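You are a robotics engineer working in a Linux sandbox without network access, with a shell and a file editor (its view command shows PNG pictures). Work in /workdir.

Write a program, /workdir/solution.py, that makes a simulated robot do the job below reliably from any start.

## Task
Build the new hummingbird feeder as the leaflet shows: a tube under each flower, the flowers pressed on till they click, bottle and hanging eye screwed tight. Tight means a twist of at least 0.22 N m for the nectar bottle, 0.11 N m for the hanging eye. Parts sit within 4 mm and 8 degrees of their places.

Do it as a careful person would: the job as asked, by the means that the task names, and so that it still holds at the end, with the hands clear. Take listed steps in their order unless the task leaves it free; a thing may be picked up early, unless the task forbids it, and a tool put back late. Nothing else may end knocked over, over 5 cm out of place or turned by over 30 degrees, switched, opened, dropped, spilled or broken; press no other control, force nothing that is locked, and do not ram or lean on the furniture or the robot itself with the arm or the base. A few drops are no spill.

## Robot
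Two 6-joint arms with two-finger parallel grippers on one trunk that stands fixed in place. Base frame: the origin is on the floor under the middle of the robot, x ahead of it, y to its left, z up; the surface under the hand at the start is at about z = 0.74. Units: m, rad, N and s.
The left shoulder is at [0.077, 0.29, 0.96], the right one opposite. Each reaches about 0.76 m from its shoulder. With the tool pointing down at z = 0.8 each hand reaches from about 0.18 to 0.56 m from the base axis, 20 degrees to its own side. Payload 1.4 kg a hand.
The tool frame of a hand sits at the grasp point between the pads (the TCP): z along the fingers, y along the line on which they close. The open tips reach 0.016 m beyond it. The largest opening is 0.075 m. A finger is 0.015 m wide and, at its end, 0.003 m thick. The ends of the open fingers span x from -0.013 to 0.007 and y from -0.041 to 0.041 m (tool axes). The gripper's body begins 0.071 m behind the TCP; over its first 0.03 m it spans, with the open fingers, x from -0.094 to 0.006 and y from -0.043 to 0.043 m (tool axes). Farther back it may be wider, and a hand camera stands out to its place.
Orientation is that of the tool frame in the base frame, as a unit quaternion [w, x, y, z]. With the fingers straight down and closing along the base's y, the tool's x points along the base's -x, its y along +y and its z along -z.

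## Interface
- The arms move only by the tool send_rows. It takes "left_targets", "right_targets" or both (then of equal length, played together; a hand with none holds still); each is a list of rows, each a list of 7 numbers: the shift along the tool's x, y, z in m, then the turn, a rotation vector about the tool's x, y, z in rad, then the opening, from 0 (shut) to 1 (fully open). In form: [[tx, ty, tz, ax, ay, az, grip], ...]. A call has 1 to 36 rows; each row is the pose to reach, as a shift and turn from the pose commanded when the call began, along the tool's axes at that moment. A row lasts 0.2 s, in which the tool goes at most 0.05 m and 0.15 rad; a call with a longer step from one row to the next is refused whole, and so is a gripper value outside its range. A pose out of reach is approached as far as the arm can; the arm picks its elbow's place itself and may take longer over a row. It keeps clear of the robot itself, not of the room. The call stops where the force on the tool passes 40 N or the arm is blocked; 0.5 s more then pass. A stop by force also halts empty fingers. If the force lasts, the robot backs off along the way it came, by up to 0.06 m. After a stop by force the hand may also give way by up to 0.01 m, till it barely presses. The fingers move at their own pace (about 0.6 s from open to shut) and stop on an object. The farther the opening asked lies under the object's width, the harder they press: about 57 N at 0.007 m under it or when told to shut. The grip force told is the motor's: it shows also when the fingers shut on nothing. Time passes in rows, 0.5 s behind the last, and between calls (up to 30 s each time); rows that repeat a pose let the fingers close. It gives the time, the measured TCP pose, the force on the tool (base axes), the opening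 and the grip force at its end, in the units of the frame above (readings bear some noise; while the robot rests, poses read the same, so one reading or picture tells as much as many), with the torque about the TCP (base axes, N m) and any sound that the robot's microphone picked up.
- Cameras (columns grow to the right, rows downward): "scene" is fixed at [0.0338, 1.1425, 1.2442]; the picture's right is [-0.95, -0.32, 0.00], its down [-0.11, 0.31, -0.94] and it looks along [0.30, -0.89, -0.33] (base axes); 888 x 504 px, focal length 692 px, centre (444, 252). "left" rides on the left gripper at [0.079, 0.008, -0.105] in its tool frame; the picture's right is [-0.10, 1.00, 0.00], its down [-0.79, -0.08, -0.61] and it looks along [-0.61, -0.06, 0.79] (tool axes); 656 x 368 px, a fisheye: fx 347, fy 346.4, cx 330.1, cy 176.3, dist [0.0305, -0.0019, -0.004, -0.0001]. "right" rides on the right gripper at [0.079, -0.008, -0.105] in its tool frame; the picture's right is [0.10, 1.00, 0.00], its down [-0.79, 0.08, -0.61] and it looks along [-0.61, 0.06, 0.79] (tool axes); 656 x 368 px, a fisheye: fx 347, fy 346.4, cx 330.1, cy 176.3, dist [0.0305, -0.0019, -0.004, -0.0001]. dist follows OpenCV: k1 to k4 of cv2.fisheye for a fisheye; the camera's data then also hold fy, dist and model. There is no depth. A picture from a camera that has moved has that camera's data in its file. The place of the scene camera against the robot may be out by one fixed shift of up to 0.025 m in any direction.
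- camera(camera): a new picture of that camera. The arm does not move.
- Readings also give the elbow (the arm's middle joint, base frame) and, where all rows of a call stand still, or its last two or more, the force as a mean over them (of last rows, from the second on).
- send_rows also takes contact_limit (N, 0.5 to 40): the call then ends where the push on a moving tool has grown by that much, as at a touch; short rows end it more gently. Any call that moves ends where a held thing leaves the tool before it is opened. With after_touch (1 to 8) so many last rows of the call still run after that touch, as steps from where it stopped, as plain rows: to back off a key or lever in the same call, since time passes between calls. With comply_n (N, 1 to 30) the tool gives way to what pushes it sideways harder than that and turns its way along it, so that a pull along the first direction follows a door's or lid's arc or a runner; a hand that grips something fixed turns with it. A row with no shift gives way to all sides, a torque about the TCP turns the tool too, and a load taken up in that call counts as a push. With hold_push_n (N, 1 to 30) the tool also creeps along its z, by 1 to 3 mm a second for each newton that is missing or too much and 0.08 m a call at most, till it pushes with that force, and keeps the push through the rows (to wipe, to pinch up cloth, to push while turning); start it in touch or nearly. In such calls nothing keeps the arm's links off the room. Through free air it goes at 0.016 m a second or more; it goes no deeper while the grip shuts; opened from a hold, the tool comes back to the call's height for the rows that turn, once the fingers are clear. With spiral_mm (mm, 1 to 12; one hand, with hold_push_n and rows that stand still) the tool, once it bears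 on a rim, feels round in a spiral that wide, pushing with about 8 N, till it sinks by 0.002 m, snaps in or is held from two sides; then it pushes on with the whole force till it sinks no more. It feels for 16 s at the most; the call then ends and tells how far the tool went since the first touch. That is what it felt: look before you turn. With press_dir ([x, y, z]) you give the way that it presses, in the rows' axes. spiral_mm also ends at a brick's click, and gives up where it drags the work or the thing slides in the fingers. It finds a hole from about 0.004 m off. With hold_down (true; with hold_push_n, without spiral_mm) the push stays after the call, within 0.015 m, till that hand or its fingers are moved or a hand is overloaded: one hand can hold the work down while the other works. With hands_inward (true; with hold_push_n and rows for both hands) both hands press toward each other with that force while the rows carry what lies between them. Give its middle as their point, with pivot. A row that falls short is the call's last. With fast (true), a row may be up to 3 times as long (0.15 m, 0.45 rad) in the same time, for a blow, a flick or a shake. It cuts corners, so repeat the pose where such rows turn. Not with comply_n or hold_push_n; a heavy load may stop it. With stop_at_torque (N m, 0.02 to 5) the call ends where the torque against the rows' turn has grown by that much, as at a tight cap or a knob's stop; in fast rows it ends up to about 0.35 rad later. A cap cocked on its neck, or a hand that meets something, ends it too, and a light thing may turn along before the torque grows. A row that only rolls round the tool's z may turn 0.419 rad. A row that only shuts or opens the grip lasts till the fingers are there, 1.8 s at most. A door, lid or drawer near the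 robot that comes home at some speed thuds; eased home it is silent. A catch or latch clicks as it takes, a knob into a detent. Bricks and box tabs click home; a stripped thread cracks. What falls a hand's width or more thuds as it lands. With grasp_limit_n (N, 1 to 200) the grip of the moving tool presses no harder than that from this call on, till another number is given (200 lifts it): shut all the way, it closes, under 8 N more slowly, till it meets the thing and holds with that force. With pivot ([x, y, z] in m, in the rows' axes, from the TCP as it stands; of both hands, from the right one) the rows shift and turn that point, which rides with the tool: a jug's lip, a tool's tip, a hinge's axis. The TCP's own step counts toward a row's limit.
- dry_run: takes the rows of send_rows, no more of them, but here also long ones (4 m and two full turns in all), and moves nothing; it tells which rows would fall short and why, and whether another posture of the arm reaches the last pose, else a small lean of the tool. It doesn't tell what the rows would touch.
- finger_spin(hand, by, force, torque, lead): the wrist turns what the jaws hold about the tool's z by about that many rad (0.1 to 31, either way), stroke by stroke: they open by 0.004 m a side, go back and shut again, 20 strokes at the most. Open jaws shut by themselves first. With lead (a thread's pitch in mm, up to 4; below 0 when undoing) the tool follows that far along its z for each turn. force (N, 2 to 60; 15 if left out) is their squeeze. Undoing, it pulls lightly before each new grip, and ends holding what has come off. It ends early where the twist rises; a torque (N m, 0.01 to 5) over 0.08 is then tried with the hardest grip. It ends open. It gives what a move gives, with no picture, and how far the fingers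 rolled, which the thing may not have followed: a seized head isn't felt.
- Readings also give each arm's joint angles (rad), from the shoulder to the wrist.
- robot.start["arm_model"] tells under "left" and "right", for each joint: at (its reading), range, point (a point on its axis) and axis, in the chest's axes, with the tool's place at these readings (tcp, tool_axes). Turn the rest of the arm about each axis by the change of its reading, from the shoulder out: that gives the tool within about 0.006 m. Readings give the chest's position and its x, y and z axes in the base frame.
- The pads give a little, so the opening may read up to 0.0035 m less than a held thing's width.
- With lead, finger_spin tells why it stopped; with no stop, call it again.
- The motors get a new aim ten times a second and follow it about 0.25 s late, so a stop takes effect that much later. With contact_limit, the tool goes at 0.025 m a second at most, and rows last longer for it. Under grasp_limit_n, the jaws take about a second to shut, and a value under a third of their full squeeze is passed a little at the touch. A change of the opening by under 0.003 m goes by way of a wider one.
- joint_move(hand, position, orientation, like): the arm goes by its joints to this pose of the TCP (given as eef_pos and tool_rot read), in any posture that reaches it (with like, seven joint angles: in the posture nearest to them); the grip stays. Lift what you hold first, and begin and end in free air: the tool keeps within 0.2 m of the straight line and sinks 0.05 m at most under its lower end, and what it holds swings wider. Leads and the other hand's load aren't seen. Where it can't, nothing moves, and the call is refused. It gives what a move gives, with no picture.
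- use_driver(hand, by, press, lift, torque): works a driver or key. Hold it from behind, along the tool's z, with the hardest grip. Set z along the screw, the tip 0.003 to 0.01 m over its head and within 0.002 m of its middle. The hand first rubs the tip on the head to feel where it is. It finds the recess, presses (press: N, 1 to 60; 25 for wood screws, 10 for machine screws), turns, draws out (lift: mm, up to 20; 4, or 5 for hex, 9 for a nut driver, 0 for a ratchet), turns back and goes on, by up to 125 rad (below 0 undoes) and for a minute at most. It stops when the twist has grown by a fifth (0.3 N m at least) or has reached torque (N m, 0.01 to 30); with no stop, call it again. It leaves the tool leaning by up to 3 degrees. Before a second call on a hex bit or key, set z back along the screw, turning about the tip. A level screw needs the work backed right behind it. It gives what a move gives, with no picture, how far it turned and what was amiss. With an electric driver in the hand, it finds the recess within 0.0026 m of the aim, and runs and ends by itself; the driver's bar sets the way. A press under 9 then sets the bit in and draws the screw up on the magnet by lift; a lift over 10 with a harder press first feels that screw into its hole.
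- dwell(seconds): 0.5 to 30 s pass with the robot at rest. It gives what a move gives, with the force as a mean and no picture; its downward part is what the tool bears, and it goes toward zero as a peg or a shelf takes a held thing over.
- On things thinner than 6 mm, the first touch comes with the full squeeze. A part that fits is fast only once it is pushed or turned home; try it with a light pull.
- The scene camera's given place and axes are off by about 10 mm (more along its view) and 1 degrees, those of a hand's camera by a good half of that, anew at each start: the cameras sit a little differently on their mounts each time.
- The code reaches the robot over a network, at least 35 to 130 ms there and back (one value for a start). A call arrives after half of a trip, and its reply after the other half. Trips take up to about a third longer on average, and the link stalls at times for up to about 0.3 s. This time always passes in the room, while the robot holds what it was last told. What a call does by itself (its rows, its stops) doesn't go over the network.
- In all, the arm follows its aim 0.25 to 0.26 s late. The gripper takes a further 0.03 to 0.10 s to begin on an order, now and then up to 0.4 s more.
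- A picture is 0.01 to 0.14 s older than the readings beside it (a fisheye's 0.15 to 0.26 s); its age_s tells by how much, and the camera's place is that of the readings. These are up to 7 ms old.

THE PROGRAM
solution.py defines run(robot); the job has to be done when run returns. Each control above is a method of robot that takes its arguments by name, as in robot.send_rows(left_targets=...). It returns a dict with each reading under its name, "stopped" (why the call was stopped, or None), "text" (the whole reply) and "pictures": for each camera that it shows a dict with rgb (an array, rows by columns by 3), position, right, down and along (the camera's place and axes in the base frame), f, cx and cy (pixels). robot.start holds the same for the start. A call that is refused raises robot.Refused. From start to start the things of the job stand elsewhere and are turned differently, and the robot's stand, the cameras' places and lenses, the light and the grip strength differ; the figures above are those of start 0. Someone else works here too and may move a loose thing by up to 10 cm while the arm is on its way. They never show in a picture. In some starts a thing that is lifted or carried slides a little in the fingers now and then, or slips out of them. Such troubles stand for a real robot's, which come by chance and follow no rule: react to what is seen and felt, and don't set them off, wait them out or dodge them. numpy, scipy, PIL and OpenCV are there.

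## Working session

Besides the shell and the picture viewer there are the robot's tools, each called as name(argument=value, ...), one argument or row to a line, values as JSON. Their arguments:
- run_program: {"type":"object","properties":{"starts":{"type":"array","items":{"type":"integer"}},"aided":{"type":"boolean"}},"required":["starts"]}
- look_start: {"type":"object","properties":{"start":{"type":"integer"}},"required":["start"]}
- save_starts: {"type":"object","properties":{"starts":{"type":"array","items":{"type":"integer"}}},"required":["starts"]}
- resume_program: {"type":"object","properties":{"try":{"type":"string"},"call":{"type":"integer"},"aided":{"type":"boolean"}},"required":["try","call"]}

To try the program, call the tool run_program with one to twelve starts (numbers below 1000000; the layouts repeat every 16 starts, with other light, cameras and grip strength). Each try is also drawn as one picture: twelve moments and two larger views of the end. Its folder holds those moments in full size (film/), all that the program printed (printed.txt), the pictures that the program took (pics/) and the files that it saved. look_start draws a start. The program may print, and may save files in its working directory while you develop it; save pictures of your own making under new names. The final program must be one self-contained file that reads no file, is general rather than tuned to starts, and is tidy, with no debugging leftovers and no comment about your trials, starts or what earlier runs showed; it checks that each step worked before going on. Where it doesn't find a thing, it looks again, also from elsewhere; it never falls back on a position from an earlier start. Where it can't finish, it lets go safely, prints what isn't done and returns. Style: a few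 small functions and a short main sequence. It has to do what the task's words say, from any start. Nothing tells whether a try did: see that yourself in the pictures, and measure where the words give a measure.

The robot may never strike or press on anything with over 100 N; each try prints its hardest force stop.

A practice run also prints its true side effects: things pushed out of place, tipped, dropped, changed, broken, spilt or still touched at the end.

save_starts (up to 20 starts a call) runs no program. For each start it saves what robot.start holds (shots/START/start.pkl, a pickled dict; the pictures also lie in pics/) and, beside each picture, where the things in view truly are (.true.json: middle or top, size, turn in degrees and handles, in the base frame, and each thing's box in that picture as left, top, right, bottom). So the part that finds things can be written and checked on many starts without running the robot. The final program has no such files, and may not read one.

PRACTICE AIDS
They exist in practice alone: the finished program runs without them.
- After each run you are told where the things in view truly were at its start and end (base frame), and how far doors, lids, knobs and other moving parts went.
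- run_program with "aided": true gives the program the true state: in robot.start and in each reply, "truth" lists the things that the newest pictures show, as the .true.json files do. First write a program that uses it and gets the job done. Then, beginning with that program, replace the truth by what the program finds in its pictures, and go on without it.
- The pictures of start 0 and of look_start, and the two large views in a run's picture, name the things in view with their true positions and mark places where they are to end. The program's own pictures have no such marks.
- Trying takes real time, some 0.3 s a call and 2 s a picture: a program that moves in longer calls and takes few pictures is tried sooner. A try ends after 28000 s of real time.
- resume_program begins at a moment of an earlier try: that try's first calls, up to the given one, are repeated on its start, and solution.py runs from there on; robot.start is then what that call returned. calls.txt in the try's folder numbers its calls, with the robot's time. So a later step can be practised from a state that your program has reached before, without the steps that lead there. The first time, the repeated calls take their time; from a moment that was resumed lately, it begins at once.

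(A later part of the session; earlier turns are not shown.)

run_program(
  starts=[32,33,34,35,36,38,39,40,41,42,43,45],
  aided=true,
)

```text
start 32: the program ran to its end; ended at 1990 s after 1169 calls; force stops 0; side effects: none; picture: runs/018_start32/film.png
truly, at the start (base frame, m): feeder basin middle [0.439, -0.072, 0.773], turned 168.0 degrees; feeder cover middle [0.691, 0.164, 0.751], turned 6.0 degrees; feed tube middle [0.37, 0.402, 0.756], turned 128.0 degrees; feeder perch middle [0.36, -0.263, 0.765], turned -90.0 degrees; feed tube middle [0.281, 0.132, 0.756], turned 107.0 degrees; feeder perch middle [0.36, -0.309, 0.765], turned -90.0 degrees; feed tube middle [0.269, 0.03, 0.756], turned 160.0 degrees; feeder perch middle [0.36, -0.355, 0.765], turned -90.0 degrees; feed tube middle [0.335, 0.379, 0.756], turned -86.0 degrees; feeder perch middle [0.36, -0.401, 0.765], turned -90.0 degrees; feed tube middle [0.314, 0.22, 0.756], turned 134.0 degrees; feeder perch middle [0.36, -0.447, 0.765], turned -90.0 degrees; seal ring middle [0.461, 0.369, 0.743], turned 110.0 degrees; ant moat middle [0.664, 0.349, 0.753], turned -36.0 degrees; feeder flower middle [0.423, -0.361, 0.75], turned -154.0 degrees; feeder flower middle [0.425, -0.425, 0.75], turned -89.0 degrees
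truly, at the end (base frame, m): feeder basin middle [0.376, -0.059, 0.773], turned 161.0 degrees; feeder cover middle [0.383, -0.049, 0.779], turned -55.0 degrees; feeder perch middle [0.462, -0.115, 0.767], turned -37.0 degrees; feeder perch middle [0.349, 0.048, 0.767], turned -73.0 degrees; feeder perch middle [0.344, -0.15, 0.767], turned -109.0 degrees; feeder perch middle [0.275, -0.049, 0.767], turned -1.0 degrees; feed tube middle [0.314, 0.22, 0.756], turned 134.0 degrees; feeder perch middle [0.464, 0.006, 0.767], turned 35.0 degrees; seal ring middle [0.379, -0.051, 0.793], turned 83.0 degrees; ant moat middle [0.379, -0.051, 0.909], turned -58.0 degrees; feeder flower middle [0.329, -0.05, 0.783], turned -64.0 degrees; feeder flower middle [0.363, -0.098, 0.783], turned -101.0 degrees; feeder flower middle [0.421, -0.023, 0.783], turned -1.0 degrees; feeder flower middle [0.365, -0.003, 0.783], turned 122.0 degrees; nectar bottle middle [0.379, -0.052, 0.864], turned 104.0 degrees; hanging eye middle [0.379, -0.052, 0.944], turned 6.0 degrees

start 33: the program ran to its end; ended at 2757 s after 1692 calls; force stops 0; side effects: none; picture: runs/018_start33/film.png
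truly, at the start (base frame, m): feeder basin middle [0.511, -0.006, 0.773], turned -92.0 degrees; feeder cover middle [0.623, 0.323, 0.751], turned 153.0 degrees; feed tube middle [0.378, 0.1, 0.756], turned -114.0 degrees; feeder perch middle [0.318, -0.11, 0.765], turned -88.0 degrees; feed tube middle [0.45, 0.185, 0.756], turned -119.0 degrees; feeder perch middle [0.319, -0.156, 0.765], turned -88.0 degrees; feed tube middle [0.364, 0.143, 0.756], turned 53.0 degrees; feeder perch middle [0.321, -0.202, 0.765], turned -88.0 degrees; feed tube middle [0.387, 0.458, 0.756], turned -46.0 degrees; feeder perch middle [0.322, -0.248, 0.765], turned -88.0 degrees; feed tube middle [0.358, 0.044, 0.756], turned -11.0 degrees; feeder perch middle [0.323, -0.294, 0.765], turned -88.0 degrees; seal ring middle [0.296, 0.318, 0.743], turned 3.0 degrees; ant moat middle [0.463, 0.459, 0.753], turned -146.0 degrees; feeder flower middle [0.511, 0.154, 0.75], turned 84.0 degrees; feeder flower middle [0.431, -0.44, 0.75], turned -133.0 degrees
truly, at the end (base frame, m): feeder basin middle [0.37, 0.047, 0.773], turned -94.0 degrees; feeder cover middle [0.359, 0.045, 0.779], turned 122.0 degrees; feeder perch middle [0.401, 0.144, 0.767], turned -111.0 degrees; feeder perch middle [0.466, 0.04, 0.767], turned -4.0 degrees; feed tube middle [0.449, -0.245, 0.756], turned -11.0 degrees; feeder perch middle [0.275, -0.007, 0.767], turned 32.0 degrees; feeder perch middle [0.387, -0.053, 0.767], turned -75.0 degrees; feeder perch middle [0.283, 0.115, 0.767], turned -40.0 degrees; seal ring middle [0.361, 0.048, 0.793], turned -33.0 degrees; ant moat middle [0.361, 0.048, 0.909], turned 164.0 degrees; feeder flower middle [0.323, 0.079, 0.783], turned 49.0 degrees; feeder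 flower middle [0.492, -0.469, 0.75], turned -74.0 degrees; feeder flower middle [0.319, 0.021, 0.783], turned -75.0 degrees; feeder flower middle [0.381, 0.093, 0.783], turned -160.0 degrees; feeder flower middle [0.374, -0.001, 0.783], turned -64.0 degrees; nectar bottle middle [0.362, 0.048, 0.864], turned 70.0 degrees

start 34: the program ran to its end; ended at 3906 s after 2406 calls; force stops 0; side effects: hf perch5 is still touched; picture: runs/018_start34/film.png
truly, at the start (base frame, m): feeder basin middle [0.508, -0.016, 0.773], turned -87.0 degrees; feeder cover middle [0.63, 0.326, 0.751], turned 88.0 degrees; feed tube middle [0.467, 0.138, 0.756], turned 117.0 degrees; feeder perch middle [0.343, -0.26, 0.765], turned -87.0 degrees; feed tube middle [0.524, 0.14, 0.756], turned -116.0 degrees; feeder perch middle [0.345, -0.306, 0.765], turned -87.0 degrees; feed tube middle [0.368, -0.07, 0.756], turned -170.0 degrees; feeder perch middle [0.348, -0.352, 0.765], turned -87.0 degrees; feed tube middle [0.3, -0.033, 0.756], turned -166.0 degrees; feeder perch middle [0.35, -0.398, 0.765], turned -87.0 degrees; feed tube middle [0.399, 0.243, 0.756], turned -82.0 degrees; feeder perch middle [0.352, -0.444, 0.765], turned -87.0 degrees; seal ring middle [0.307, 0.136, 0.743], turned 172.0 degrees; ant moat middle [0.465, 0.413, 0.753], turned -136.0 degrees; feeder flower middle [0.283, -0.348, 0.75], turned -21.0 degrees; feeder flower middle [0.465, -0.298, 0.75], turned 52.0 degrees
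truly, at the end (base frame, m): feeder basin middle [0.389, -0.005, 0.773], turned -88.0 degrees; feeder cover middle [0.378, -0.002, 0.779], turned 55.0 degrees; feeder perch middle [0.299, -0.07, 0.767], turned 38.0 degrees; feed tube middle [0.398, -0.052, 0.767], turned 36.0 degrees; feeder perch middle [0.295, 0.053, 0.767], turned -34.0 degrees; feeder perch middle [0.416, -0.104, 0.767], turned -70.0 degrees; feeder perch middle [0.486, -0.002, 0.767], turned 2.0 degrees; feed tube middle [0.399, 0.243, 0.756], turned -82.0 degrees; feeder perch middle [0.267, -0.487, 0.947], turned -39.0 degrees; seal ring middle [0.381, -0.006, 0.793], turned 158.0 degrees; ant moat middle [0.465, 0.413, 0.753], turned -136.0 degrees; feeder flower middle [0.342, -0.035, 0.783], turned 164.0 degrees; feeder flower middle [0.34, 0.024, 0.783], turned 74.0 degrees; feeder flower middle [0.396, 0.043, 0.783], turned 91.0 degrees; feeder flower middle [0.569, -0.471, 0.75], turned -71.0 degrees; feeder flower middle [0.513, -0.487, 0.75], turned 8.0 degrees

start 35: the program ran to its end; ended at 4543 s after 2765 calls; force stops 0; side effects: hf bottle on the floor; picture: runs/018_start35/film.png
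truly, at the start (base frame, m): feeder basin middle [0.54, 0.075, 0.773], turned -85.0 degrees; feeder cover middle [0.629, 0.302, 0.751], turned -87.0 degrees; feed tube middle [0.357, 0.236, 0.756], turned 154.0 degrees; feeder perch middle [0.424, -0.116, 0.765], turned -91.0 degrees; feed tube middle [0.386, 0.106, 0.756], turned 18.0 degrees; feeder perch middle [0.424, -0.162, 0.765], turned -91.0 degrees; feed tube middle [0.489, 0.455, 0.756], turned -90.0 degrees; feeder perch middle [0.423, -0.208, 0.765], turned -91.0 degrees; feed tube middle [0.575, 0.477, 0.756], turned -113.0 degrees; feeder perch middle [0.423, -0.254, 0.765], turned -91.0 degrees; feed tube middle [0.502, 0.255, 0.756], turned 64.0 degrees; feeder perch middle [0.422, -0.3, 0.765], turned -91.0 degrees; seal ring middle [0.351, 0.366, 0.743], turned 115.0 degrees; ant moat middle [0.525, 0.541, 0.753], turned 36.0 degrees; feeder flower middle [0.539, -0.293, 0.75], turned 62.0 degrees; feeder flower middle [0.693, 0.088, 0.75], turned 0.0 degrees
truly, at the end (base frame, m): feeder basin middle [0.383, 0.073, 0.773], turned -84.0 degrees; feeder cover middle [0.379, 0.072, 0.779], turned -85.0 degrees; feeder perch middle [0.398, 0.175, 0.767], turned -102.0 degrees; feed tube middle [0.498, 0.431, 0.756], turned 111.0 degrees; feeder perch middle [0.48, 0.071, 0.768], turned -175.0 degrees; feeder perch middle [0.298, 0.003, 0.767], turned 42.0 degrees; feed tube middle [0.424, 0.076, 0.767], turned 112.0 degrees; feeder perch middle [0.285, 0.125, 0.767], turned -30.0 degrees; feeder perch middle [0.417, -0.023, 0.767], turned -65.0 degrees; seal ring middle [0.5, 0.305, 0.743], turned 100.0 degrees; ant moat middle [0.525, 0.541, 0.753], turned 36.0 degrees; feeder flower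 middle [0.49, -0.062, 0.753], turned -14.0 degrees; feeder flower middle [0.693, 0.088, 0.75], turned 0.0 degrees; feeder flower middle [0.332, 0.097, 0.783], turned 90.0 degrees; feeder flower middle [0.338, 0.039, 0.784], turned -152.0 degrees; feeder flower middle [0.386, 0.121, 0.783], turned -165.0 degrees

start 36: the program ran to its end; ended at 3737 s after 1918 calls; force stops 9, the hardest at 40 N; side effects: none; picture: runs/018_start36/film.png
truly, at the start (base frame, m): feeder basin middle [0.493, -0.132, 0.773], turned -82.0 degrees; feeder cover middle [0.573, 0.111, 0.751], turned 106.0 degrees; feed tube middle [0.718, 0.262, 0.756], turned -76.0 degrees; feeder perch middle [0.426, -0.351, 0.765], turned -95.0 degrees; feed tube middle [0.714, 0.122, 0.756], turned 144.0 degrees; feeder perch middle [0.422, -0.396, 0.765], turned -95.0 degrees; feed tube middle [0.351, 0.166, 0.756], turned 141.0 degrees; feeder perch middle [0.418, -0.442, 0.765], turned -95.0 degrees; feed tube middle [0.653, -0.045, 0.756], turned -177.0 degrees; feeder perch middle [0.414, -0.488, 0.765], turned -95.0 degrees; feed tube middle [0.339, -0.134, 0.756], turned 2.0 degrees; feeder perch middle [0.409, -0.534, 0.765], turned -95.0 degrees; seal ring middle [0.702, 0.351, 0.743], turned -156.0 degrees; ant moat middle [0.768, 0.203, 0.753], turned -172.0 degrees; feeder flower middle [0.701, -0.281, 0.75], turned 141.0 degrees; feeder flower middle [0.755, -0.449, 0.75], turned 103.0 degrees
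truly, at the end (base frame, m): feeder basin middle [0.493, -0.14, 0.773], turned -85.0 degrees; feeder cover middle [0.535, -0.005, 0.77], turned 120.0 degrees; feed tube middle [0.718, 0.262, 0.756], turned -76.0 degrees; feeder perch middle [0.527, -0.236, 0.767], turned -67.0 degrees; feed tube middle [0.714, 0.122, 0.756], turned 144.0 degrees; feeder perch middle [0.397, -0.087, 0.767], turned -31.0 degrees; feed tube middle [0.351, 0.166, 0.756], turned 141.0 degrees; feeder perch middle [0.468, -0.104, 0.756], turned -81.0 degrees; feed tube middle [0.653, -0.045, 0.756], turned -177.0 degrees; feeder perch middle [0.445, -0.14, 0.755], turned -143.0 degrees; feed tube middle [0.339, -0.134, 0.756], turned 2.0 degrees; feeder perch middle [0.446, -0.122, 0.756], turned -135.0 degrees; seal ring middle [0.499, 0.047, 0.752], turned -172.0 degrees; ant moat middle [0.486, -0.14, 0.909], turned 135.0 degrees; feeder flower middle [0.701, -0.281, 0.75], turned 141.0 degrees; feeder flower middle [0.755, -0.449, 0.75], turned 103.0 degrees

start 38: the program ran to its end; ended at 4282 s after 2042 calls; force stops 1, the hardest at 40 N; side effects: hf flower2 on the floor; hf bottle is still touched; picture: runs/018_start38/film.png
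truly, at the start (base frame, m): feeder basin middle [0.461, 0.042, 0.773], turned -171.0 degrees; feeder cover middle [0.71, 0.386, 0.751], turned -172.0 degrees; feed tube middle [0.413, 0.38, 0.756], turned 32.0 degrees; feeder perch middle [0.314, -0.169, 0.765], turned -93.0 degrees; feed tube middle [0.251, 0.229, 0.756], turned 74.0 degrees; feeder perch middle [0.312, -0.215, 0.765], turned -93.0 degrees; feed tube middle [0.25, 0.167, 0.756], turned -151.0 degrees; feeder perch middle [0.309, -0.261, 0.765], turned -93.0 degrees; feed tube middle [0.239, 0.291, 0.756], turned -58.0 degrees; feeder perch middle [0.306, -0.307, 0.765], turned -93.0 degrees; feed tube middle [0.492, 0.19, 0.756], turned 46.0 degrees; feeder perch middle [0.304, -0.352, 0.765], turned -93.0 degrees; seal ring middle [0.235, 0.387, 0.743], turned -110.0 degrees; ant moat middle [0.419, 0.454, 0.753], turned -88.0 degrees; feeder flower middle [0.442, -0.168, 0.75], turned -180.0 degrees; feeder flower middle [0.257, 0.093, 0.75], turned -131.0 degrees
truly, at the end (base frame, m): feeder basin middle [0.355, -0.002, 0.773], turned -169.0 degrees; feeder cover middle [0.301, -0.151, 0.762], turned -135.0 degrees; feed tube middle [0.267, -0.008, 0.746], turned 77.0 degrees; feeder perch middle [0.248, -0.21, 0.767], turned -78.0 degrees; feeder perch middle [0.259, -0.253, 0.765], turned -78.0 degrees; feed tube middle [0.296, -0.094, 0.762], turned -12.0 degrees; feeder perch middle [0.278, 0.077, 0.767], turned -43.0 degrees; feeder perch middle [0.373, -0.097, 0.767], turned -79.0 degrees; feeder perch middle [0.263, -0.044, 0.767], turned 29.0 degrees; seal ring middle [0.235, 0.387, 0.743], turned -110.0 degrees; ant moat middle [0.419, 0.454, 0.753], turned -88.0 degrees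; feeder flower middle [0.354, -0.127, 0.767], turned -114.0 degrees; feeder flower middle [0.29, -0.265, 0.013], turned 158.0 degrees; feeder flower middle [0.276, -0.192, 0.772], turned -171.0 degrees; feeder flower middle [0.267, -0.166, 0.775], turned 174.0 degrees; feeder flower middle [0.335, -0.175, 0.768], turned -139.0 degrees

start 39: the program ran to its end; ended at 3820 s after 2232 calls; force stops 0; side effects: hf bottle is still touched; picture: runs/018_start39/film.png
truly, at the start (base frame, m): feeder basin middle [0.484, -0.063, 0.773], turned -90.0 degrees; feeder cover middle [0.505, 0.173, 0.751], turned -87.0 degrees; feed tube middle [0.291, 0.312, 0.756], turned -133.0 degrees; feeder perch middle [0.366, -0.237, 0.765], turned -93.0 degrees; feed tube middle [0.34, -0.007, 0.756], turned -127.0 degrees; feeder perch middle [0.364, -0.283, 0.765], turned -93.0 degrees; feed tube middle [0.651, -0.04, 0.756], turned 104.0 degrees; feeder perch middle [0.361, -0.329, 0.765], turned -93.0 degrees; feed tube middle [0.361, 0.413, 0.756], turned 163.0 degrees; feeder perch middle [0.359, -0.375, 0.765], turned -93.0 degrees; feed tube middle [0.341, -0.044, 0.756], turned -111.0 degrees; feeder perch middle [0.357, -0.421, 0.765], turned -93.0 degrees; seal ring middle [0.442, 0.301, 0.743], turned 85.0 degrees; ant moat middle [0.668, 0.262, 0.753], turned -58.0 degrees; feeder flower middle [0.31, -0.176, 0.75], turned -138.0 degrees; feeder flower middle [0.316, -0.103, 0.75], turned -157.0 degrees
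truly, at the end (base frame, m): feeder basin middle [0.416, -0.058, 0.773], turned -91.0 degrees; feeder cover middle [0.411, -0.058, 0.779], turned -91.0 degrees; feed tube middle [0.291, 0.312, 0.756], turned -133.0 degrees; feeder perch middle [0.512, -0.06, 0.767], turned 0.0 degrees; feed tube middle [0.325, -0.045, 0.746], turned -93.0 degrees; feeder perch middle [0.442, 0.04, 0.767], turned -109.0 degrees; feed tube middle [0.651, -0.04, 0.756], turned 104.0 degrees; feeder perch middle [0.325, 0.005, 0.767], turned -37.0 degrees; feed tube middle [0.361, 0.413, 0.756], turned 163.0 degrees; feeder perch middle [0.438, -0.158, 0.767], turned -73.0 degrees; feeder perch middle [0.323, -0.118, 0.767], turned -146.0 degrees; seal ring middle [0.408, -0.058, 0.793], turned 55.0 degrees; ant moat middle [0.668, 0.262, 0.753], turned -58.0 degrees; feeder flower middle [0.31, -0.176, 0.75], turned -138.0 degrees; feeder flower middle [0.366, -0.087, 0.783], turned 152.0 degrees; feeder flower middle [0.406, -0.225, 0.75], turned 98.0 degrees

start 40: the program ran to its end; ended at 2233 s after 1342 calls; force stops 0; side effects: none; picture: runs/018_start40/film.png
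truly, at the start (base frame, m): feeder basin middle [0.355, 0.036, 0.773], turned -81.0 degrees; feeder cover middle [0.421, 0.268, 0.751], turned 2.0 degrees; feed tube middle [0.198, 0.375, 0.756], turned 166.0 degrees; feeder perch middle [0.269, -0.136, 0.765], turned -81.0 degrees; feed tube middle [0.217, 0.248, 0.756], turned -156.0 degrees; feeder perch middle [0.276, -0.181, 0.765], turned -81.0 degrees; feed tube middle [0.489, 0.468, 0.756], turned 94.0 degrees; feeder perch middle [0.283, -0.227, 0.765], turned -81.0 degrees; feed tube middle [0.556, 0.353, 0.756], turned 153.0 degrees; feeder perch middle [0.29, -0.272, 0.765], turned -81.0 degrees; feed tube middle [0.367, 0.399, 0.756], turned 171.0 degrees; feeder perch middle [0.297, -0.318, 0.765], turned -81.0 degrees; seal ring middle [0.34, 0.448, 0.743], turned 84.0 degrees; ant moat middle [0.418, 0.484, 0.753], turned 98.0 degrees; feeder flower middle [0.206, -0.184, 0.75], turned 132.0 degrees; feeder flower middle [0.192, -0.024, 0.75], turned 32.0 degrees
truly, at the end (base frame, m): feeder basin middle [0.355, 0.035, 0.773], turned -82.0 degrees; feeder cover middle [0.348, 0.038, 0.779], turned -10.0 degrees; feeder perch middle [0.274, -0.038, 0.767], turned -135.0 degrees; feed tube middle [0.312, -0.002, 0.767], turned -120.0 degrees; feeder perch middle [0.45, 0.049, 0.767], turned 9.0 degrees; feeder perch middle [0.365, 0.137, 0.767], turned -100.0 degrees; feeder perch middle [0.256, 0.082, 0.767], turned -27.0 degrees; feeder perch middle [0.395, -0.059, 0.767], turned -63.0 degrees; seal ring middle [0.347, 0.034, 0.793], turned 32.0 degrees; ant moat middle [0.349, 0.035, 0.909], turned 36.0 degrees; feeder flower middle [0.206, -0.184, 0.75], turned 132.0 degrees; feeder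 flower middle [0.356, 0.083, 0.783], turned 83.0 degrees; feeder flower middle [0.37, -0.011, 0.783], turned -156.0 degrees; feeder flower middle [0.397, 0.041, 0.783], turned 119.0 degrees; feeder flower middle [0.303, 0.057, 0.783], turned -76.0 degrees; nectar bottle middle [0.348, 0.034, 0.864], turned 149.0 degrees

start 41: the program ran to its end; ended at 2275 s after 1406 calls; force stops 0; side effects: none; picture: runs/018_start41/film.png
truly, at the start (base frame, m): feeder basin middle [0.438, 0.027, 0.773], turned -15.0 degrees; feeder cover middle [0.597, 0.404, 0.751], turned 164.0 degrees; feed tube middle [0.469, 0.332, 0.756], turned 75.0 degrees; feeder perch middle [0.308, -0.159, 0.765], turned -103.0 degrees; feed tube middle [0.433, 0.191, 0.756], turned -54.0 degrees; feeder perch middle [0.298, -0.203, 0.765], turned -103.0 degrees; feed tube middle [0.256, 0.461, 0.756], turned -27.0 degrees; feeder perch middle [0.287, -0.248, 0.765], turned -103.0 degrees; feed tube middle [0.279, -0.019, 0.756], turned -74.0 degrees; feeder perch middle [0.276, -0.293, 0.765], turned -103.0 degrees; feed tube middle [0.256, 0.254, 0.756], turned -131.0 degrees; feeder perch middle [0.266, -0.338, 0.765], turned -103.0 degrees; seal ring middle [0.581, 0.201, 0.743], turned -173.0 degrees; ant moat middle [0.409, 0.446, 0.753], turned 100.0 degrees; feeder flower middle [0.262, -0.098, 0.75], turned 168.0 degrees; feeder flower middle [0.262, 0.026, 0.75], turned 125.0 degrees
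truly, at the end (base frame, m): feeder basin middle [0.354, 0.01, 0.773], turned -14.0 degrees; feeder cover middle [0.349, 0.0, 0.779], turned 129.0 degrees; feeder perch middle [0.273, -0.064, 0.767], turned -140.0 degrees; feeder perch middle [0.456, 0.009, 0.767], turned 5.0 degrees; feeder perch middle [0.391, -0.095, 0.767], turned -68.0 degrees; feeder perch middle [0.264, 0.058, 0.767], turned -32.0 degrees; feeder perch middle [0.378, 0.104, 0.767], turned -104.0 degrees; seal ring middle [0.353, 0.003, 0.793], turned 175.0 degrees; ant moat middle [0.352, 0.002, 0.909], turned 35.0 degrees; feeder flower middle [0.37, -0.044, 0.783], turned 126.0 degrees; feeder flower middle [0.365, 0.051, 0.783], turned 135.0 degrees; feeder flower middle [0.313, -0.029, 0.783], turned -11.0 degrees; feeder flower middle [0.402, 0.005, 0.783], turned -145.0 degrees; feeder flower middle [0.31, 0.029, 0.783], turned 34.0 degrees; nectar bottle middle [0.353, 0.002, 0.864], turned 1.0 degrees; hanging eye middle [0.353, 0.002, 0.944], turned -167.0 degrees

start 42: the program ran to its end; ended at 2239 s after 1390 calls; force stops 0; side effects: none; picture: runs/018_start42/film.png
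truly, at the start (base frame, m): feeder basin middle [0.483, -0.15, 0.773], turned -91.0 degrees; feeder cover middle [0.595, 0.084, 0.751], turned -84.0 degrees; feed tube middle [0.435, 0.0, 0.756], turned 150.0 degrees; feeder perch middle [0.36, -0.313, 0.765], turned -87.0 degrees; feed tube middle [0.45, 0.146, 0.756], turned 67.0 degrees; feeder perch middle [0.363, -0.359, 0.765], turned -87.0 degrees; feed tube middle [0.325, -0.088, 0.756], turned 60.0 degrees; feeder perch middle [0.365, -0.405, 0.765], turned -87.0 degrees; feed tube middle [0.655, -0.123, 0.756], turned 14.0 degrees; feeder perch middle [0.367, -0.451, 0.765], turned -87.0 degrees; feed tube middle [0.638, 0.28, 0.756], turned 87.0 degrees; feeder perch middle [0.369, -0.497, 0.765], turned -87.0 degrees; seal ring middle [0.693, 0.355, 0.743], turned 40.0 degrees; ant moat middle [0.766, 0.159, 0.753], turned -43.0 degrees; feeder flower middle [0.297, -0.322, 0.75], turned -16.0 degrees; feeder flower middle [0.627, -0.209, 0.75], turned 167.0 degrees
truly, at the end (base frame, m): feeder basin middle [0.438, -0.182, 0.773], turned -119.0 degrees; feeder cover middle [0.435, -0.18, 0.779], turned -118.0 degrees; feeder perch middle [0.412, -0.281, 0.767], turned -102.0 degrees; feeder perch middle [0.387, -0.084, 0.767], turned -65.0 degrees; feeder perch middle [0.327, -0.192, 0.767], turned -173.0 degrees; feeder perch middle [0.507, -0.109, 0.767], turned -137.0 degrees; feeder perch middle [0.522, -0.228, 0.767], turned -29.0 degrees; seal ring middle [0.432, -0.178, 0.793], turned -20.0 degrees; ant moat middle [0.766, 0.159, 0.753], turned -43.0 degrees; feeder flower middle [0.382, -0.185, 0.783], turned -46.0 degrees; feeder flower middle [0.423, -0.228, 0.783], turned 109.0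 degrees; feeder flower middle [0.476, -0.202, 0.783], turned 139.0 degrees; feeder flower middle [0.468, -0.144, 0.783], turned 160.0 degrees; feeder flower middle [0.41, -0.133, 0.783], turned 147.0 degrees; nectar bottle middle [0.431, -0.179, 0.864], turned 65.0 degrees; hanging eye middle [0.293, -0.235, 0.746], turned 163.0 degrees

start 43: the program ran to its end; ended at 1786 s after 948 calls; force stops 0; side effects: none; picture: runs/018_start43/film.png
truly, at the start (base frame, m): feeder basin middle [0.429, -0.116, 0.773], turned -101.0 degrees; feeder cover middle [0.413, 0.125, 0.751], turned -7.0 degrees; feed tube middle [0.19, -0.079, 0.756], turned -163.0 degrees; feeder perch middle [0.297, -0.345, 0.765], turned -88.0 degrees; feed tube middle [0.224, 0.131, 0.756], turned 93.0 degrees; feeder perch middle [0.299, -0.391, 0.765], turned -88.0 degrees; feed tube middle [0.229, -0.121, 0.756], turned -174.0 degrees; feeder perch middle [0.301, -0.437, 0.765], turned -88.0 degrees; feed tube middle [0.28, -0.058, 0.746], turned -137.0 degrees; feeder perch middle [0.302, -0.483, 0.765], turned -88.0 degrees; feed tube middle [0.224, -0.293, 0.756], turned 155.0 degrees; feeder perch middle [0.304, -0.529, 0.765], turned -87.0 degrees; seal ring middle [0.37, 0.327, 0.743], turned -159.0 degrees; ant moat middle [0.566, 0.344, 0.753], turned -132.0 degrees; feeder flower middle [0.253, -0.062, 0.75], turned 164.0 degrees; feeder flower middle [0.292, -0.275, 0.75], turned 150.0 degrees
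truly, at the end (base frame, m): feeder basin middle [0.429, -0.116, 0.773], turned -102.0 degrees; feeder cover middle [0.423, -0.11, 0.779], turned -30.0 degrees; feed tube middle [0.19, -0.079, 0.756], turned -163.0 degrees; feeder perch middle [0.351, -0.037, 0.767], turned -48.0 degrees; feeder perch middle [0.434, -0.218, 0.767], turned -84.0 degrees; feeder perch middle [0.239, -0.126, 0.744], turned 60.0 degrees; feed tube middle [0.28, -0.058, 0.746], turned -137.0 degrees; feeder perch middle [0.327, -0.157, 0.767], turned 24.0 degrees; feeder perch middle [0.524, -0.135, 0.767], turned -13.0 degrees; seal ring middle [0.422, -0.114, 0.793], turned 139.0 degrees; ant moat middle [0.566, 0.344, 0.753], turned -132.0 degrees; feeder flower middle [0.253, -0.062, 0.75], turned 164.0 degrees; feeder flower middle [0.387, -0.077, 0.783], turned 159.0 degrees; feeder flower middle [0.567, -0.34, 0.75], turned -36.0 degrees; feeder flower middle [0.427, -0.163, 0.783], turned -174.0 degrees; feeder flower middle [0.47, -0.124, 0.783], turned 169.0 degrees

start 45: the program ran to its end; ended at 3169 s after 1347 calls; force stops 7, the hardest at 40 N; side effects: hf tube4 on the floor; picture: runs/018_start45/film.png
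truly, at the start (base frame, m): feeder basin middle [0.405, -0.075, 0.773], turned -89.0 degrees; feeder cover middle [0.535, 0.175, 0.751], turned -89.0 degrees; feed tube middle [0.456, 0.297, 0.756], turned -166.0 degrees; feeder perch middle [0.308, -0.278, 0.765], turned -89.0 degrees; feed tube middle [0.331, 0.339, 0.756], turned 46.0 degrees; feeder perch middle [0.309, -0.324, 0.765], turned -89.0 degrees; feed tube middle [0.563, 0.325, 0.756], turned 87.0 degrees; feeder perch middle [0.309, -0.371, 0.765], turned -90.0 degrees; feed tube middle [0.422, 0.23, 0.756], turned 54.0 degrees; feeder perch middle [0.311, -0.416, 0.765], turned -89.0 degrees; feed tube middle [0.249, 0.106, 0.756], turned -28.0 degrees; feeder perch middle [0.312, -0.462, 0.765], turned -89.0 degrees; seal ring middle [0.261, 0.375, 0.743], turned -33.0 degrees; ant moat middle [0.372, 0.399, 0.753], turned 111.0 degrees; feeder flower middle [0.246, -0.02, 0.75], turned 115.0 degrees; feeder flower middle [0.567, -0.239, 0.75], turned 96.0 degrees
truly, at the end (base frame, m): feeder basin middle [0.403, -0.074, 0.773], turned -91.0 degrees; feeder cover middle [0.443, 0.166, 0.751], turned -107.0 degrees; feed tube middle [0.456, 0.297, 0.756], turned -166.0 degrees; feeder perch middle [0.426, -0.173, 0.767], turned -73.0 degrees; feed tube middle [0.331, 0.339, 0.756], turned 46.0 degrees; feeder perch middle [0.309, -0.324, 0.765], turned -89.0 degrees; feed tube middle [0.563, 0.325, 0.756], turned 87.0 degrees; feeder perch middle [0.309, -0.371, 0.765], turned -89.0 degrees; feeder perch middle [0.31, -0.134, 0.767], turned 35.0 degrees; feed tube middle [0.249, 0.106, 0.756], turned -28.0 degrees; feeder perch middle [0.311, -0.011, 0.767], turned -37.0 degrees; seal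 ring middle [0.261, 0.375, 0.743], turned -33.0 degrees; ant moat middle [0.452, 0.194, 0.769], turned 116.0 degrees; feeder flower middle [0.246, -0.02, 0.75], turned 115.0 degrees; feeder flower middle [0.567, -0.239, 0.75], turned 96.0 degrees; feeder flower middle [0.238, -0.323, 0.75], turned 41.0 degrees
```

```bash
cd /workdir; wc -l lib/*.py; for d in runs/018_start*; do echo "== $d"; grep -E "SURVEY|MISHAP|HOPELESS|UNSURE|CRASH|END" $d/log.txt | cut -c1-170 | head -30; done
```

```text
   79 lib/dbg.py
  139 lib/p1_base.py
  150 lib/p2_shapes.py
  168 lib/p3_camera.py
  343 lib/p4_world.py
  244 lib/p5_plan.py
  139 lib/p6_arm.py
  384 lib/p7_job.py
 1646 total
== runs/018_start32
20 t50 SURVEY {} basin(440 -65 773 l0 h42 c2)
262 t423 MISHAP the tube did not go in
335 t547 MISHAP a pose was out of reach
348 t586 MISHAP a pose was out of reach
361 t624 MISHAP a pose was out of reach
374 t662 MISHAP a pose was out of reach
387 t701 MISHAP a pose was out of reach
400 t740 MISHAP a pose was out of reach
413 t778 MISHAP a pose was out of reach
426 t817 MISHAP a pose was out of reach
439 t855 MISHAP a pose was out of reach
452 t894 MISHAP a pose was out of reach
452 t894 HOPELESS tube it failed too often
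585 t1073 HOPELESS flower there is no seat for a flower
892 t1562 MISHAP the moat has shifted in the fingers
1169 t1990 END missing {'tube': np.int64(1), 'flower': np.int64(1)}
== runs/018_start33
20 t52 SURVEY {} basin(505 -5 773 l0 h-2 c2) rack(370 296 749 l0 h-180 c1)
219 t335 MISHAP the tube has shifted in the fingers
255 t397 MISHAP the tube has shifted in the fingers
291 t462 MISHAP the tube has shifted in the fingers
324 t522 MISHAP the tube has shifted in the fingers
358 t584 MISHAP the tube has shifted in the fingers
393 t647 MISHAP the tube has shifted in the fingers
449 t735 MISHAP the tube has shifted in the fingers
465 t769 UNSURE tube
591 t964 MISHAP the flower did not go in
682 t1102 MISHAP stopped in row 12 (right hand): the held thing left the tool; the commanded pose is now the measured one
755 t1224 HOPELESS flower no hand can get at the flower
900 t1458 MISHAP the perch did not go in
1020 t1658 MISHAP the perch did not go in
1089 t1785 MISHAP the basin does not show where it was
1159 t1907 MISHAP the perch did not go in
1225 t2026 MISHAP the perch did not go in
1692 t2757 END missing {'flower': np.int64(1)}
== runs/018_start34
20 t51 SURVEY {} basin(501 -17 773 l0 h3 c2) bottle(608 -94 767 l90 h84 c2)
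215 t343 MISHAP the tube has shifted in the fingers
298 t491 MISHAP the tube did not go in
394 t666 MISHAP the tube did not go in
493 t841 MISHAP the tube did not go in
586 t1011 MISHAP the tube did not go in
710 t1205 MISHAP the tube did not go in
805 t1358 MISHAP the tube did not go in
968 t1596 MISHAP the tube did not go in
1053 t1740 MISHAP the tube did not go in
1141 t1904 MISHAP the tube did not go in
1231 t2075 MISHAP the tube did not go in
1359 t2272 MISHAP the tube did not go in
1359 t2272 HOPELESS tube it failed too often
1511 t2496 HOPELESS flower there is no seat for a flower
1637 t2667 MISHAP the perch did not go in
1777 t2870 MISHAP the perch did not go in
1857 t3001 MISHAP the perch did not go in
1937 t3129 MISHAP the perch did not go in
2006 t3247 MISHAP the perch did not go in
2085 t3378 MISHAP the perch did not go in
2157 t3497 MISHAP the basin does not show where it was
2211 t3585 MISHAP the basin does not show where it was
2254 t3658 MISHAP the basin does not show where it was
2296 t3726 MISHAP the basin does not show where it was
2357 t3832 MISHAP the basin does not show where it was
2357 t3832 HOPELESS perch it failed too often
2405 t3898 HOPELESS bottle no hand can get at the bottle
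2405 t3898 HOPELESS moat there is no seat for a moat
2405 t3898 HOPELESS eye there is no seat for a eye
== runs/018_start35
20 t50 SURVEY {} basin(532 75 773 l0 h5 c2)
261 t369 MISHAP the tube did not go in
351 t532 MISHAP the tube did not go in
444 t667 MISHAP the tube has shifted in the fingers
471 t710 MISHAP the basin does not show where it was
556 t856 MISHAP the tube did not go in
613 t942 MISHAP the tube has shifted in the fingers
736 t1098 MISHAP the tube did not go in
906 t1386 MISHAP the tube did not go in
997 t1526 MISHAP the tube did not go in
1141 t1732 MISHAP the tube did not go in
1196 t1819 MISHAP the tube has shifted in the fingers
1196 t1819 HOPELESS tube it failed too often
1210 t1847 MISHAP the basin does not show where it was
1250 t1919 MISHAP the basin does not show where it was
1276 t1969 MISHAP the basin does not show where it was
1303 t2020 MISHAP the basin does not show where it was
1330 t2071 MISHAP the basin does not show where it was
1483 t2281 MISHAP the basin does not show where it was
1572 t2424 MISHAP the flower did not go in
1664 t2555 MISHAP the basin does not show where it was
1679 t2590 HOPELESS flower no hand can get at the flower
1832 t2807 MISHAP the basin does not show where it was
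1896 t2906 MISHAP the basin does not show where it was
1969 t3034 MISHAP the perch did not go in
2057 t3179 MISHAP the perch did not go in
2159 t3333 MISHAP the perch did not go in
2231 t3456 MISHAP the perch did not go in
2313 t3590 MISHAP the perch did not go in
2413 t3761 MISHAP the perch did not go in
== runs/018_start36
20 t52 SURVEY {} basin(487 -132 773 l0 h8 c2) perch(411 -533 765 l0 h85 c1)
33 t81 MISHAP the basin does not show where it was
61 t139 MISHAP the cover does not show where it was
129 t341 MISHAP stopped in row 12 (left hand): the force on the tool passed its limit at 40 N (the readings are from after the stop); the commanded pose is now the measur
202 t560 MISHAP stopped in row 11 (left hand): the force on the tool passed its limit at 40 N (the readings are from after the stop); the commanded pose is now the measur
235 t654 MISHAP stopped in row 25 (left hand): the force on the tool passed its limit at 40 N (the readings are from after the stop); the commanded pose is now the measur
305 t865 MISHAP stopped in row 5 (left hand): the force on the tool passed its limit at 40 N (the readings are from after the stop); the commanded pose is now the measure
327 t924 MISHAP a pose was out of reach
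412 t1172 HOPELESS cover no cover is to be seen
412 t1172 HOPELESS tube there is no seat for a tube
412 t1172 HOPELESS flower there is no seat for a flower
561 t1363 MISHAP the basin does not show where it was
865 t1766 MISHAP the perch did not go in
1119 t2110 MISHAP the perch did not go in
1210 t2349 MISHAP stopped in row 10 (left hand): the force on the tool passed its limit at 40 N (the readings are from after the stop); the commanded pose is now the meas
1268 t2518 HOPELESS perch no hand can get at the perch
1270 t2523 MISHAP stopped in row 9 (left hand): the force on the tool passed its limit at 40 N (the readings are from after the stop); the commanded pose is now the measu
1272 t2527 MISHAP stopped in row 10 (left hand): the force on the tool passed its limit at 40 N (the readings are from after the stop); the commanded pose is now the meas
1294 t2576 MISHAP the ring does not show where it was
1327 t2643 MISHAP the basin does not show where it was
1357 t2703 MISHAP the ring does not show where it was
1370 t2746 MISHAP the ring does not show where it was
1383 t2788 MISHAP the ring does not show where it was
1396 t2830 MISHAP the ring does not show where it was
1409 t2873 MISHAP the ring does not show where it was
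1422 t2916 MISHAP the ring does not show where it was
1437 t2963 MISHAP the ring does not show where it was
1437 t2963 HOPELESS ring it failed too often
1612 t3267 MISHAP stopped in row 12 (left hand): the force on the tool passed its limit at 40 N (the readings are from after the stop); the commanded pose is now the meas
1615 t3271 MISHAP stopped in row 8 (left hand): the force on the tool passed its limit at 40 N (the readings are from after the stop); the commanded pose is now the measu
== runs/018_start38
20 t52 SURVEY {} basin(460 50 773 l0 h63 c2) eye(296 -32 763 l0 h-170 c1) bottle(605 -189 797 l44 h-1 c2) tube(251 230 756 l0 h1 c1)
188 t294 MISHAP the basin does not show where it was
273 t427 MISHAP the tube has shifted in the fingers
476 t740 MISHAP the basin does not show where it was
553 t867 MISHAP stopped in row 4 (right hand): the force on the tool passed its limit at 40 N (the readings are from after the stop); the commanded pose is now the measur
583 t931 MISHAP the flower does not show where it was
593 t961 MISHAP the flower does not show where it was
606 t1002 MISHAP the flower does not show where it was
619 t1045 MISHAP the flower does not show where it was
627 t1071 HOPELESS flower no hand can get at the flower
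766 t1283 MISHAP a pose was out of reach
780 t1312 MISHAP a pose was out of reach
794 t1341 MISHAP a pose was out of reach
806 t1369 MISHAP a pose was out of reach
818 t1397 MISHAP a pose was out of reach
832 t1426 MISHAP a pose was out of reach
844 t1454 MISHAP a pose was out of reach
856 t1482 MISHAP a pose was out of reach
868 t1509 MISHAP a pose was out of reach
880 t1537 MISHAP a pose was out of reach
892 t1565 MISHAP a pose was out of reach
904 t1593 MISHAP a pose was out of reach
904 t1593 HOPELESS perch it failed too often
934 t1638 MISHAP the ring does not show where it was
944 t1670 MISHAP the ring does not show where it was
954 t1701 MISHAP the ring does not show where it was
964 t1732 MISHAP the ring does not show where it was
974 t1764 MISHAP the ring does not show where it was
984 t1796 MISHAP the ring does not show where it was
996 t1829 MISHAP the ring does not show where it was
== runs/018_start39
20 t51 SURVEY {'tube': 4} basin(476 -63 773 l0 h-0 c2) tube(360 414 756 l0 h1 c1) tube(290 311 756 l0 h0 c1)
55 t114 MISHAP the tube does not show where it was
92 t179 MISHAP a pose was out of reach
105 t216 MISHAP the tube does not show where it was
122 t249 MISHAP the tube does not show where it was
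142 t285 MISHAP the tube does not show where it was
153 t309 MISHAP the tube does not show where it was
174 t346 MISHAP the tube has shifted in the fingers
194 t383 MISHAP the tube does not show where it was
211 t414 MISHAP the tube does not show where it was
231 t449 MISHAP the tube does not show where it was
255 t489 MISHAP the tube has shifted in the fingers
285 t539 MISHAP the tube has shifted in the fingers
315 t589 MISHAP the tube has shifted in the fingers
335 t627 MISHAP the tube does not show where it was
335 t627 HOPELESS tube it failed too often
410 t726 HOPELESS flower there is no seat for a flower
575 t949 MISHAP the perch did not go in
682 t1104 MISHAP the perch did not go in
781 t1250 MISHAP the perch did not go in
906 t1428 MISHAP the perch did not go in
1034 t1637 MISHAP the basin does not show where it was
1104 t1747 MISHAP the basin does not show where it was
1207 t1901 MISHAP the bottle does not show where it was
1269 t2009 MISHAP the basin does not show where it was
1304 t2075 MISHAP the basin does not show where it was
1343 t2146 MISHAP the basin does not show where it was
1376 t2209 MISHAP the basin does not show where it was
1416 t2283 MISHAP the basin does not show where it was
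1448 t2344 MISHAP the basin does not show where it was
== runs/018_start40
20 t54 SURVEY {'eye': 0} basin(348 36 773 l0 h9 c2)
239 t382 MISHAP the tube did not go in
408 t634 MISHAP the tube did not go in
629 t984 MISHAP a pose was out of reach
642 t1015 MISHAP a pose was out of reach
655 t1045 MISHAP a pose was out of reach
669 t1076 MISHAP a pose was out of reach
682 t1107 MISHAP a pose was out of reach
695 t1137 MISHAP a pose was out of reach
709 t1169 MISHAP a pose was out of reach
722 t1199 MISHAP a pose was out of reach
736 t1231 MISHAP a pose was out of reach
749 t1261 MISHAP a pose was out of reach
762 t1291 MISHAP a pose was out of reach
762 t1291 HOPELESS flower it failed too often
1342 t2233 END missing {'flower': np.int64(1)}
== runs/018_start41
20 t52 SURVEY {'eye': 0} basin(436 20 773 l0 h3 c2)
23 t68 MISHAP the cover does not show where it was
317 t492 MISHAP the tube did not go in
750 t1146 UNSURE perch
768 t1179 MISHAP the basin does not show where it was
907 t1469 MISHAP the perch did not go in
1406 t2275 END missing {}
== runs/018_start42
20 t52 SURVEY {} basin(476 -150 773 l0 h-1 c2) rack(365 -405 749 l0 h3 c1) tube(652 302 747 l79 h53 c1)
199 t302 MISHAP the tube did not go in
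288 t418 MISHAP the tube has shifted in the fingers
381 t612 MISHAP the tube does not show where it was
418 t681 MISHAP the basin does not show where it was
454 t761 MISHAP the tube has shifted in the fingers
544 t924 MISHAP the tube did not go in
706 t1161 MISHAP the basin does not show where it was
829 t1333 MISHAP the basin does not show where it was
900 t1444 MISHAP the flower did not go in
1040 t1633 MISHAP the basin does not show where it was
1344 t2117 HOPELESS moat no hand can get at the moat
1346 t2128 MISHAP stopped in row 13 (right hand): the held thing left the tool; the commanded pose is now the measured one
1355 t2151 MISHAP the eye does not show where it was
1372 t2184 MISHAP the fingers missed the eye
1389 t2232 HOPELESS eye no hand can get at the eye
1390 t2239 END missing {'moat': 1, 'eye': 1}
== runs/018_start43
20 t51 SURVEY {} basin(422 -115 773 l0 h60 c2) bottle(347 -216 766 l89 h-177 c2) tube(280 -58 746 l82 h-99 c2) eye(210 -578 762 l0 h61 c1)
161 t268 MISHAP a pose was out of reach
176 t314 MISHAP a pose was out of reach
179 t317 MISHAP a pose was out of reach
192 t361 MISHAP a pose was out of reach
205 t404 MISHAP a pose was out of reach
218 t448 MISHAP a pose was out of reach
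231 t491 MISHAP a pose was out of reach
244 t535 MISHAP a pose was out of reach
247 t538 MISHAP a pose was out of reach
249 t539 MISHAP a pose was out of reach
269 t592 MISHAP a pose was out of reach
282 t635 MISHAP a pose was out of reach
282 t635 HOPELESS tube it failed too often
402 t802 HOPELESS flower there is no seat for a flower
539 t1005 MISHAP the perch did not go in
601 t1117 MISHAP the perch did not go in
619 t1154 MISHAP the perch does not show where it was
687 t1268 MISHAP the perch did not go in
820 t1481 MISHAP the perch does not show where it was
831 t1521 MISHAP the perch does not show where it was
849 t1569 MISHAP the perch does not show where it was
860 t1609 MISHAP the perch does not show where it was
871 t1649 MISHAP the perch does not show where it was
905 t1717 MISHAP the fingers missed the perch
905 t1717 HOPELESS perch it failed too often
947 t1776 HOPELESS bottle no hand can get at the bottle
947 t1776 HOPELESS moat there is no seat for a moat
947 t1776 HOPELESS eye there is no seat for a eye
948 t1786 END missing {'tube': np.int64(2), 'flower': np.int64(2), 'perch': np.int64(1), 'bottle': 1, 'moat': 1, 'eye': 1}
== runs/018_start45
20 t51 SURVEY {} basin(399 -76 773 l0 h1 c2) bottle(351 -360 806 l38 h-149 c2)
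39 t86 MISHAP the basin does not show where it was
70 t141 MISHAP the cover does not show where it was
87 t196 MISHAP the cover does not show where it was
104 t249 MISHAP the cover does not show where it was
121 t302 MISHAP the cover does not show where it was
138 t355 MISHAP the cover does not show where it was
155 t408 MISHAP the cover does not show where it was
172 t461 MISHAP the cover does not show where it was
189 t514 MISHAP the cover does not show where it was
206 t567 MISHAP the cover does not show where it was
223 t620 MISHAP the cover does not show where it was
223 t620 HOPELESS cover it failed too often
223 t620 HOPELESS tube there is no seat for a tube
223 t620 HOPELESS flower there is no seat for a flower
330 t776 HOPELESS perch no hand can get at the perch
346 t810 MISHAP the ring does not show where it was
361 t852 MISHAP the ring does not show where it was
379 t897 MISHAP the ring does not show where it was
396 t941 MISHAP the ring does not show where it was
418 t992 MISHAP the ring does not show where it was
434 t1035 MISHAP the ring does not show where it was
447 t1076 MISHAP the ring does not show where it was
472 t1130 MISHAP the ring does not show where it was
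485 t1170 MISHAP the ring does not show where it was
509 t1223 MISHAP the ring does not show where it was
526 t1267 MISHAP the ring does not show where it was
526 t1267 HOPELESS ring it failed too often
642 t1495 MISHAP the moat does not show where it was
703 t1590 MISHAP the moat has shifted in the fingers
```

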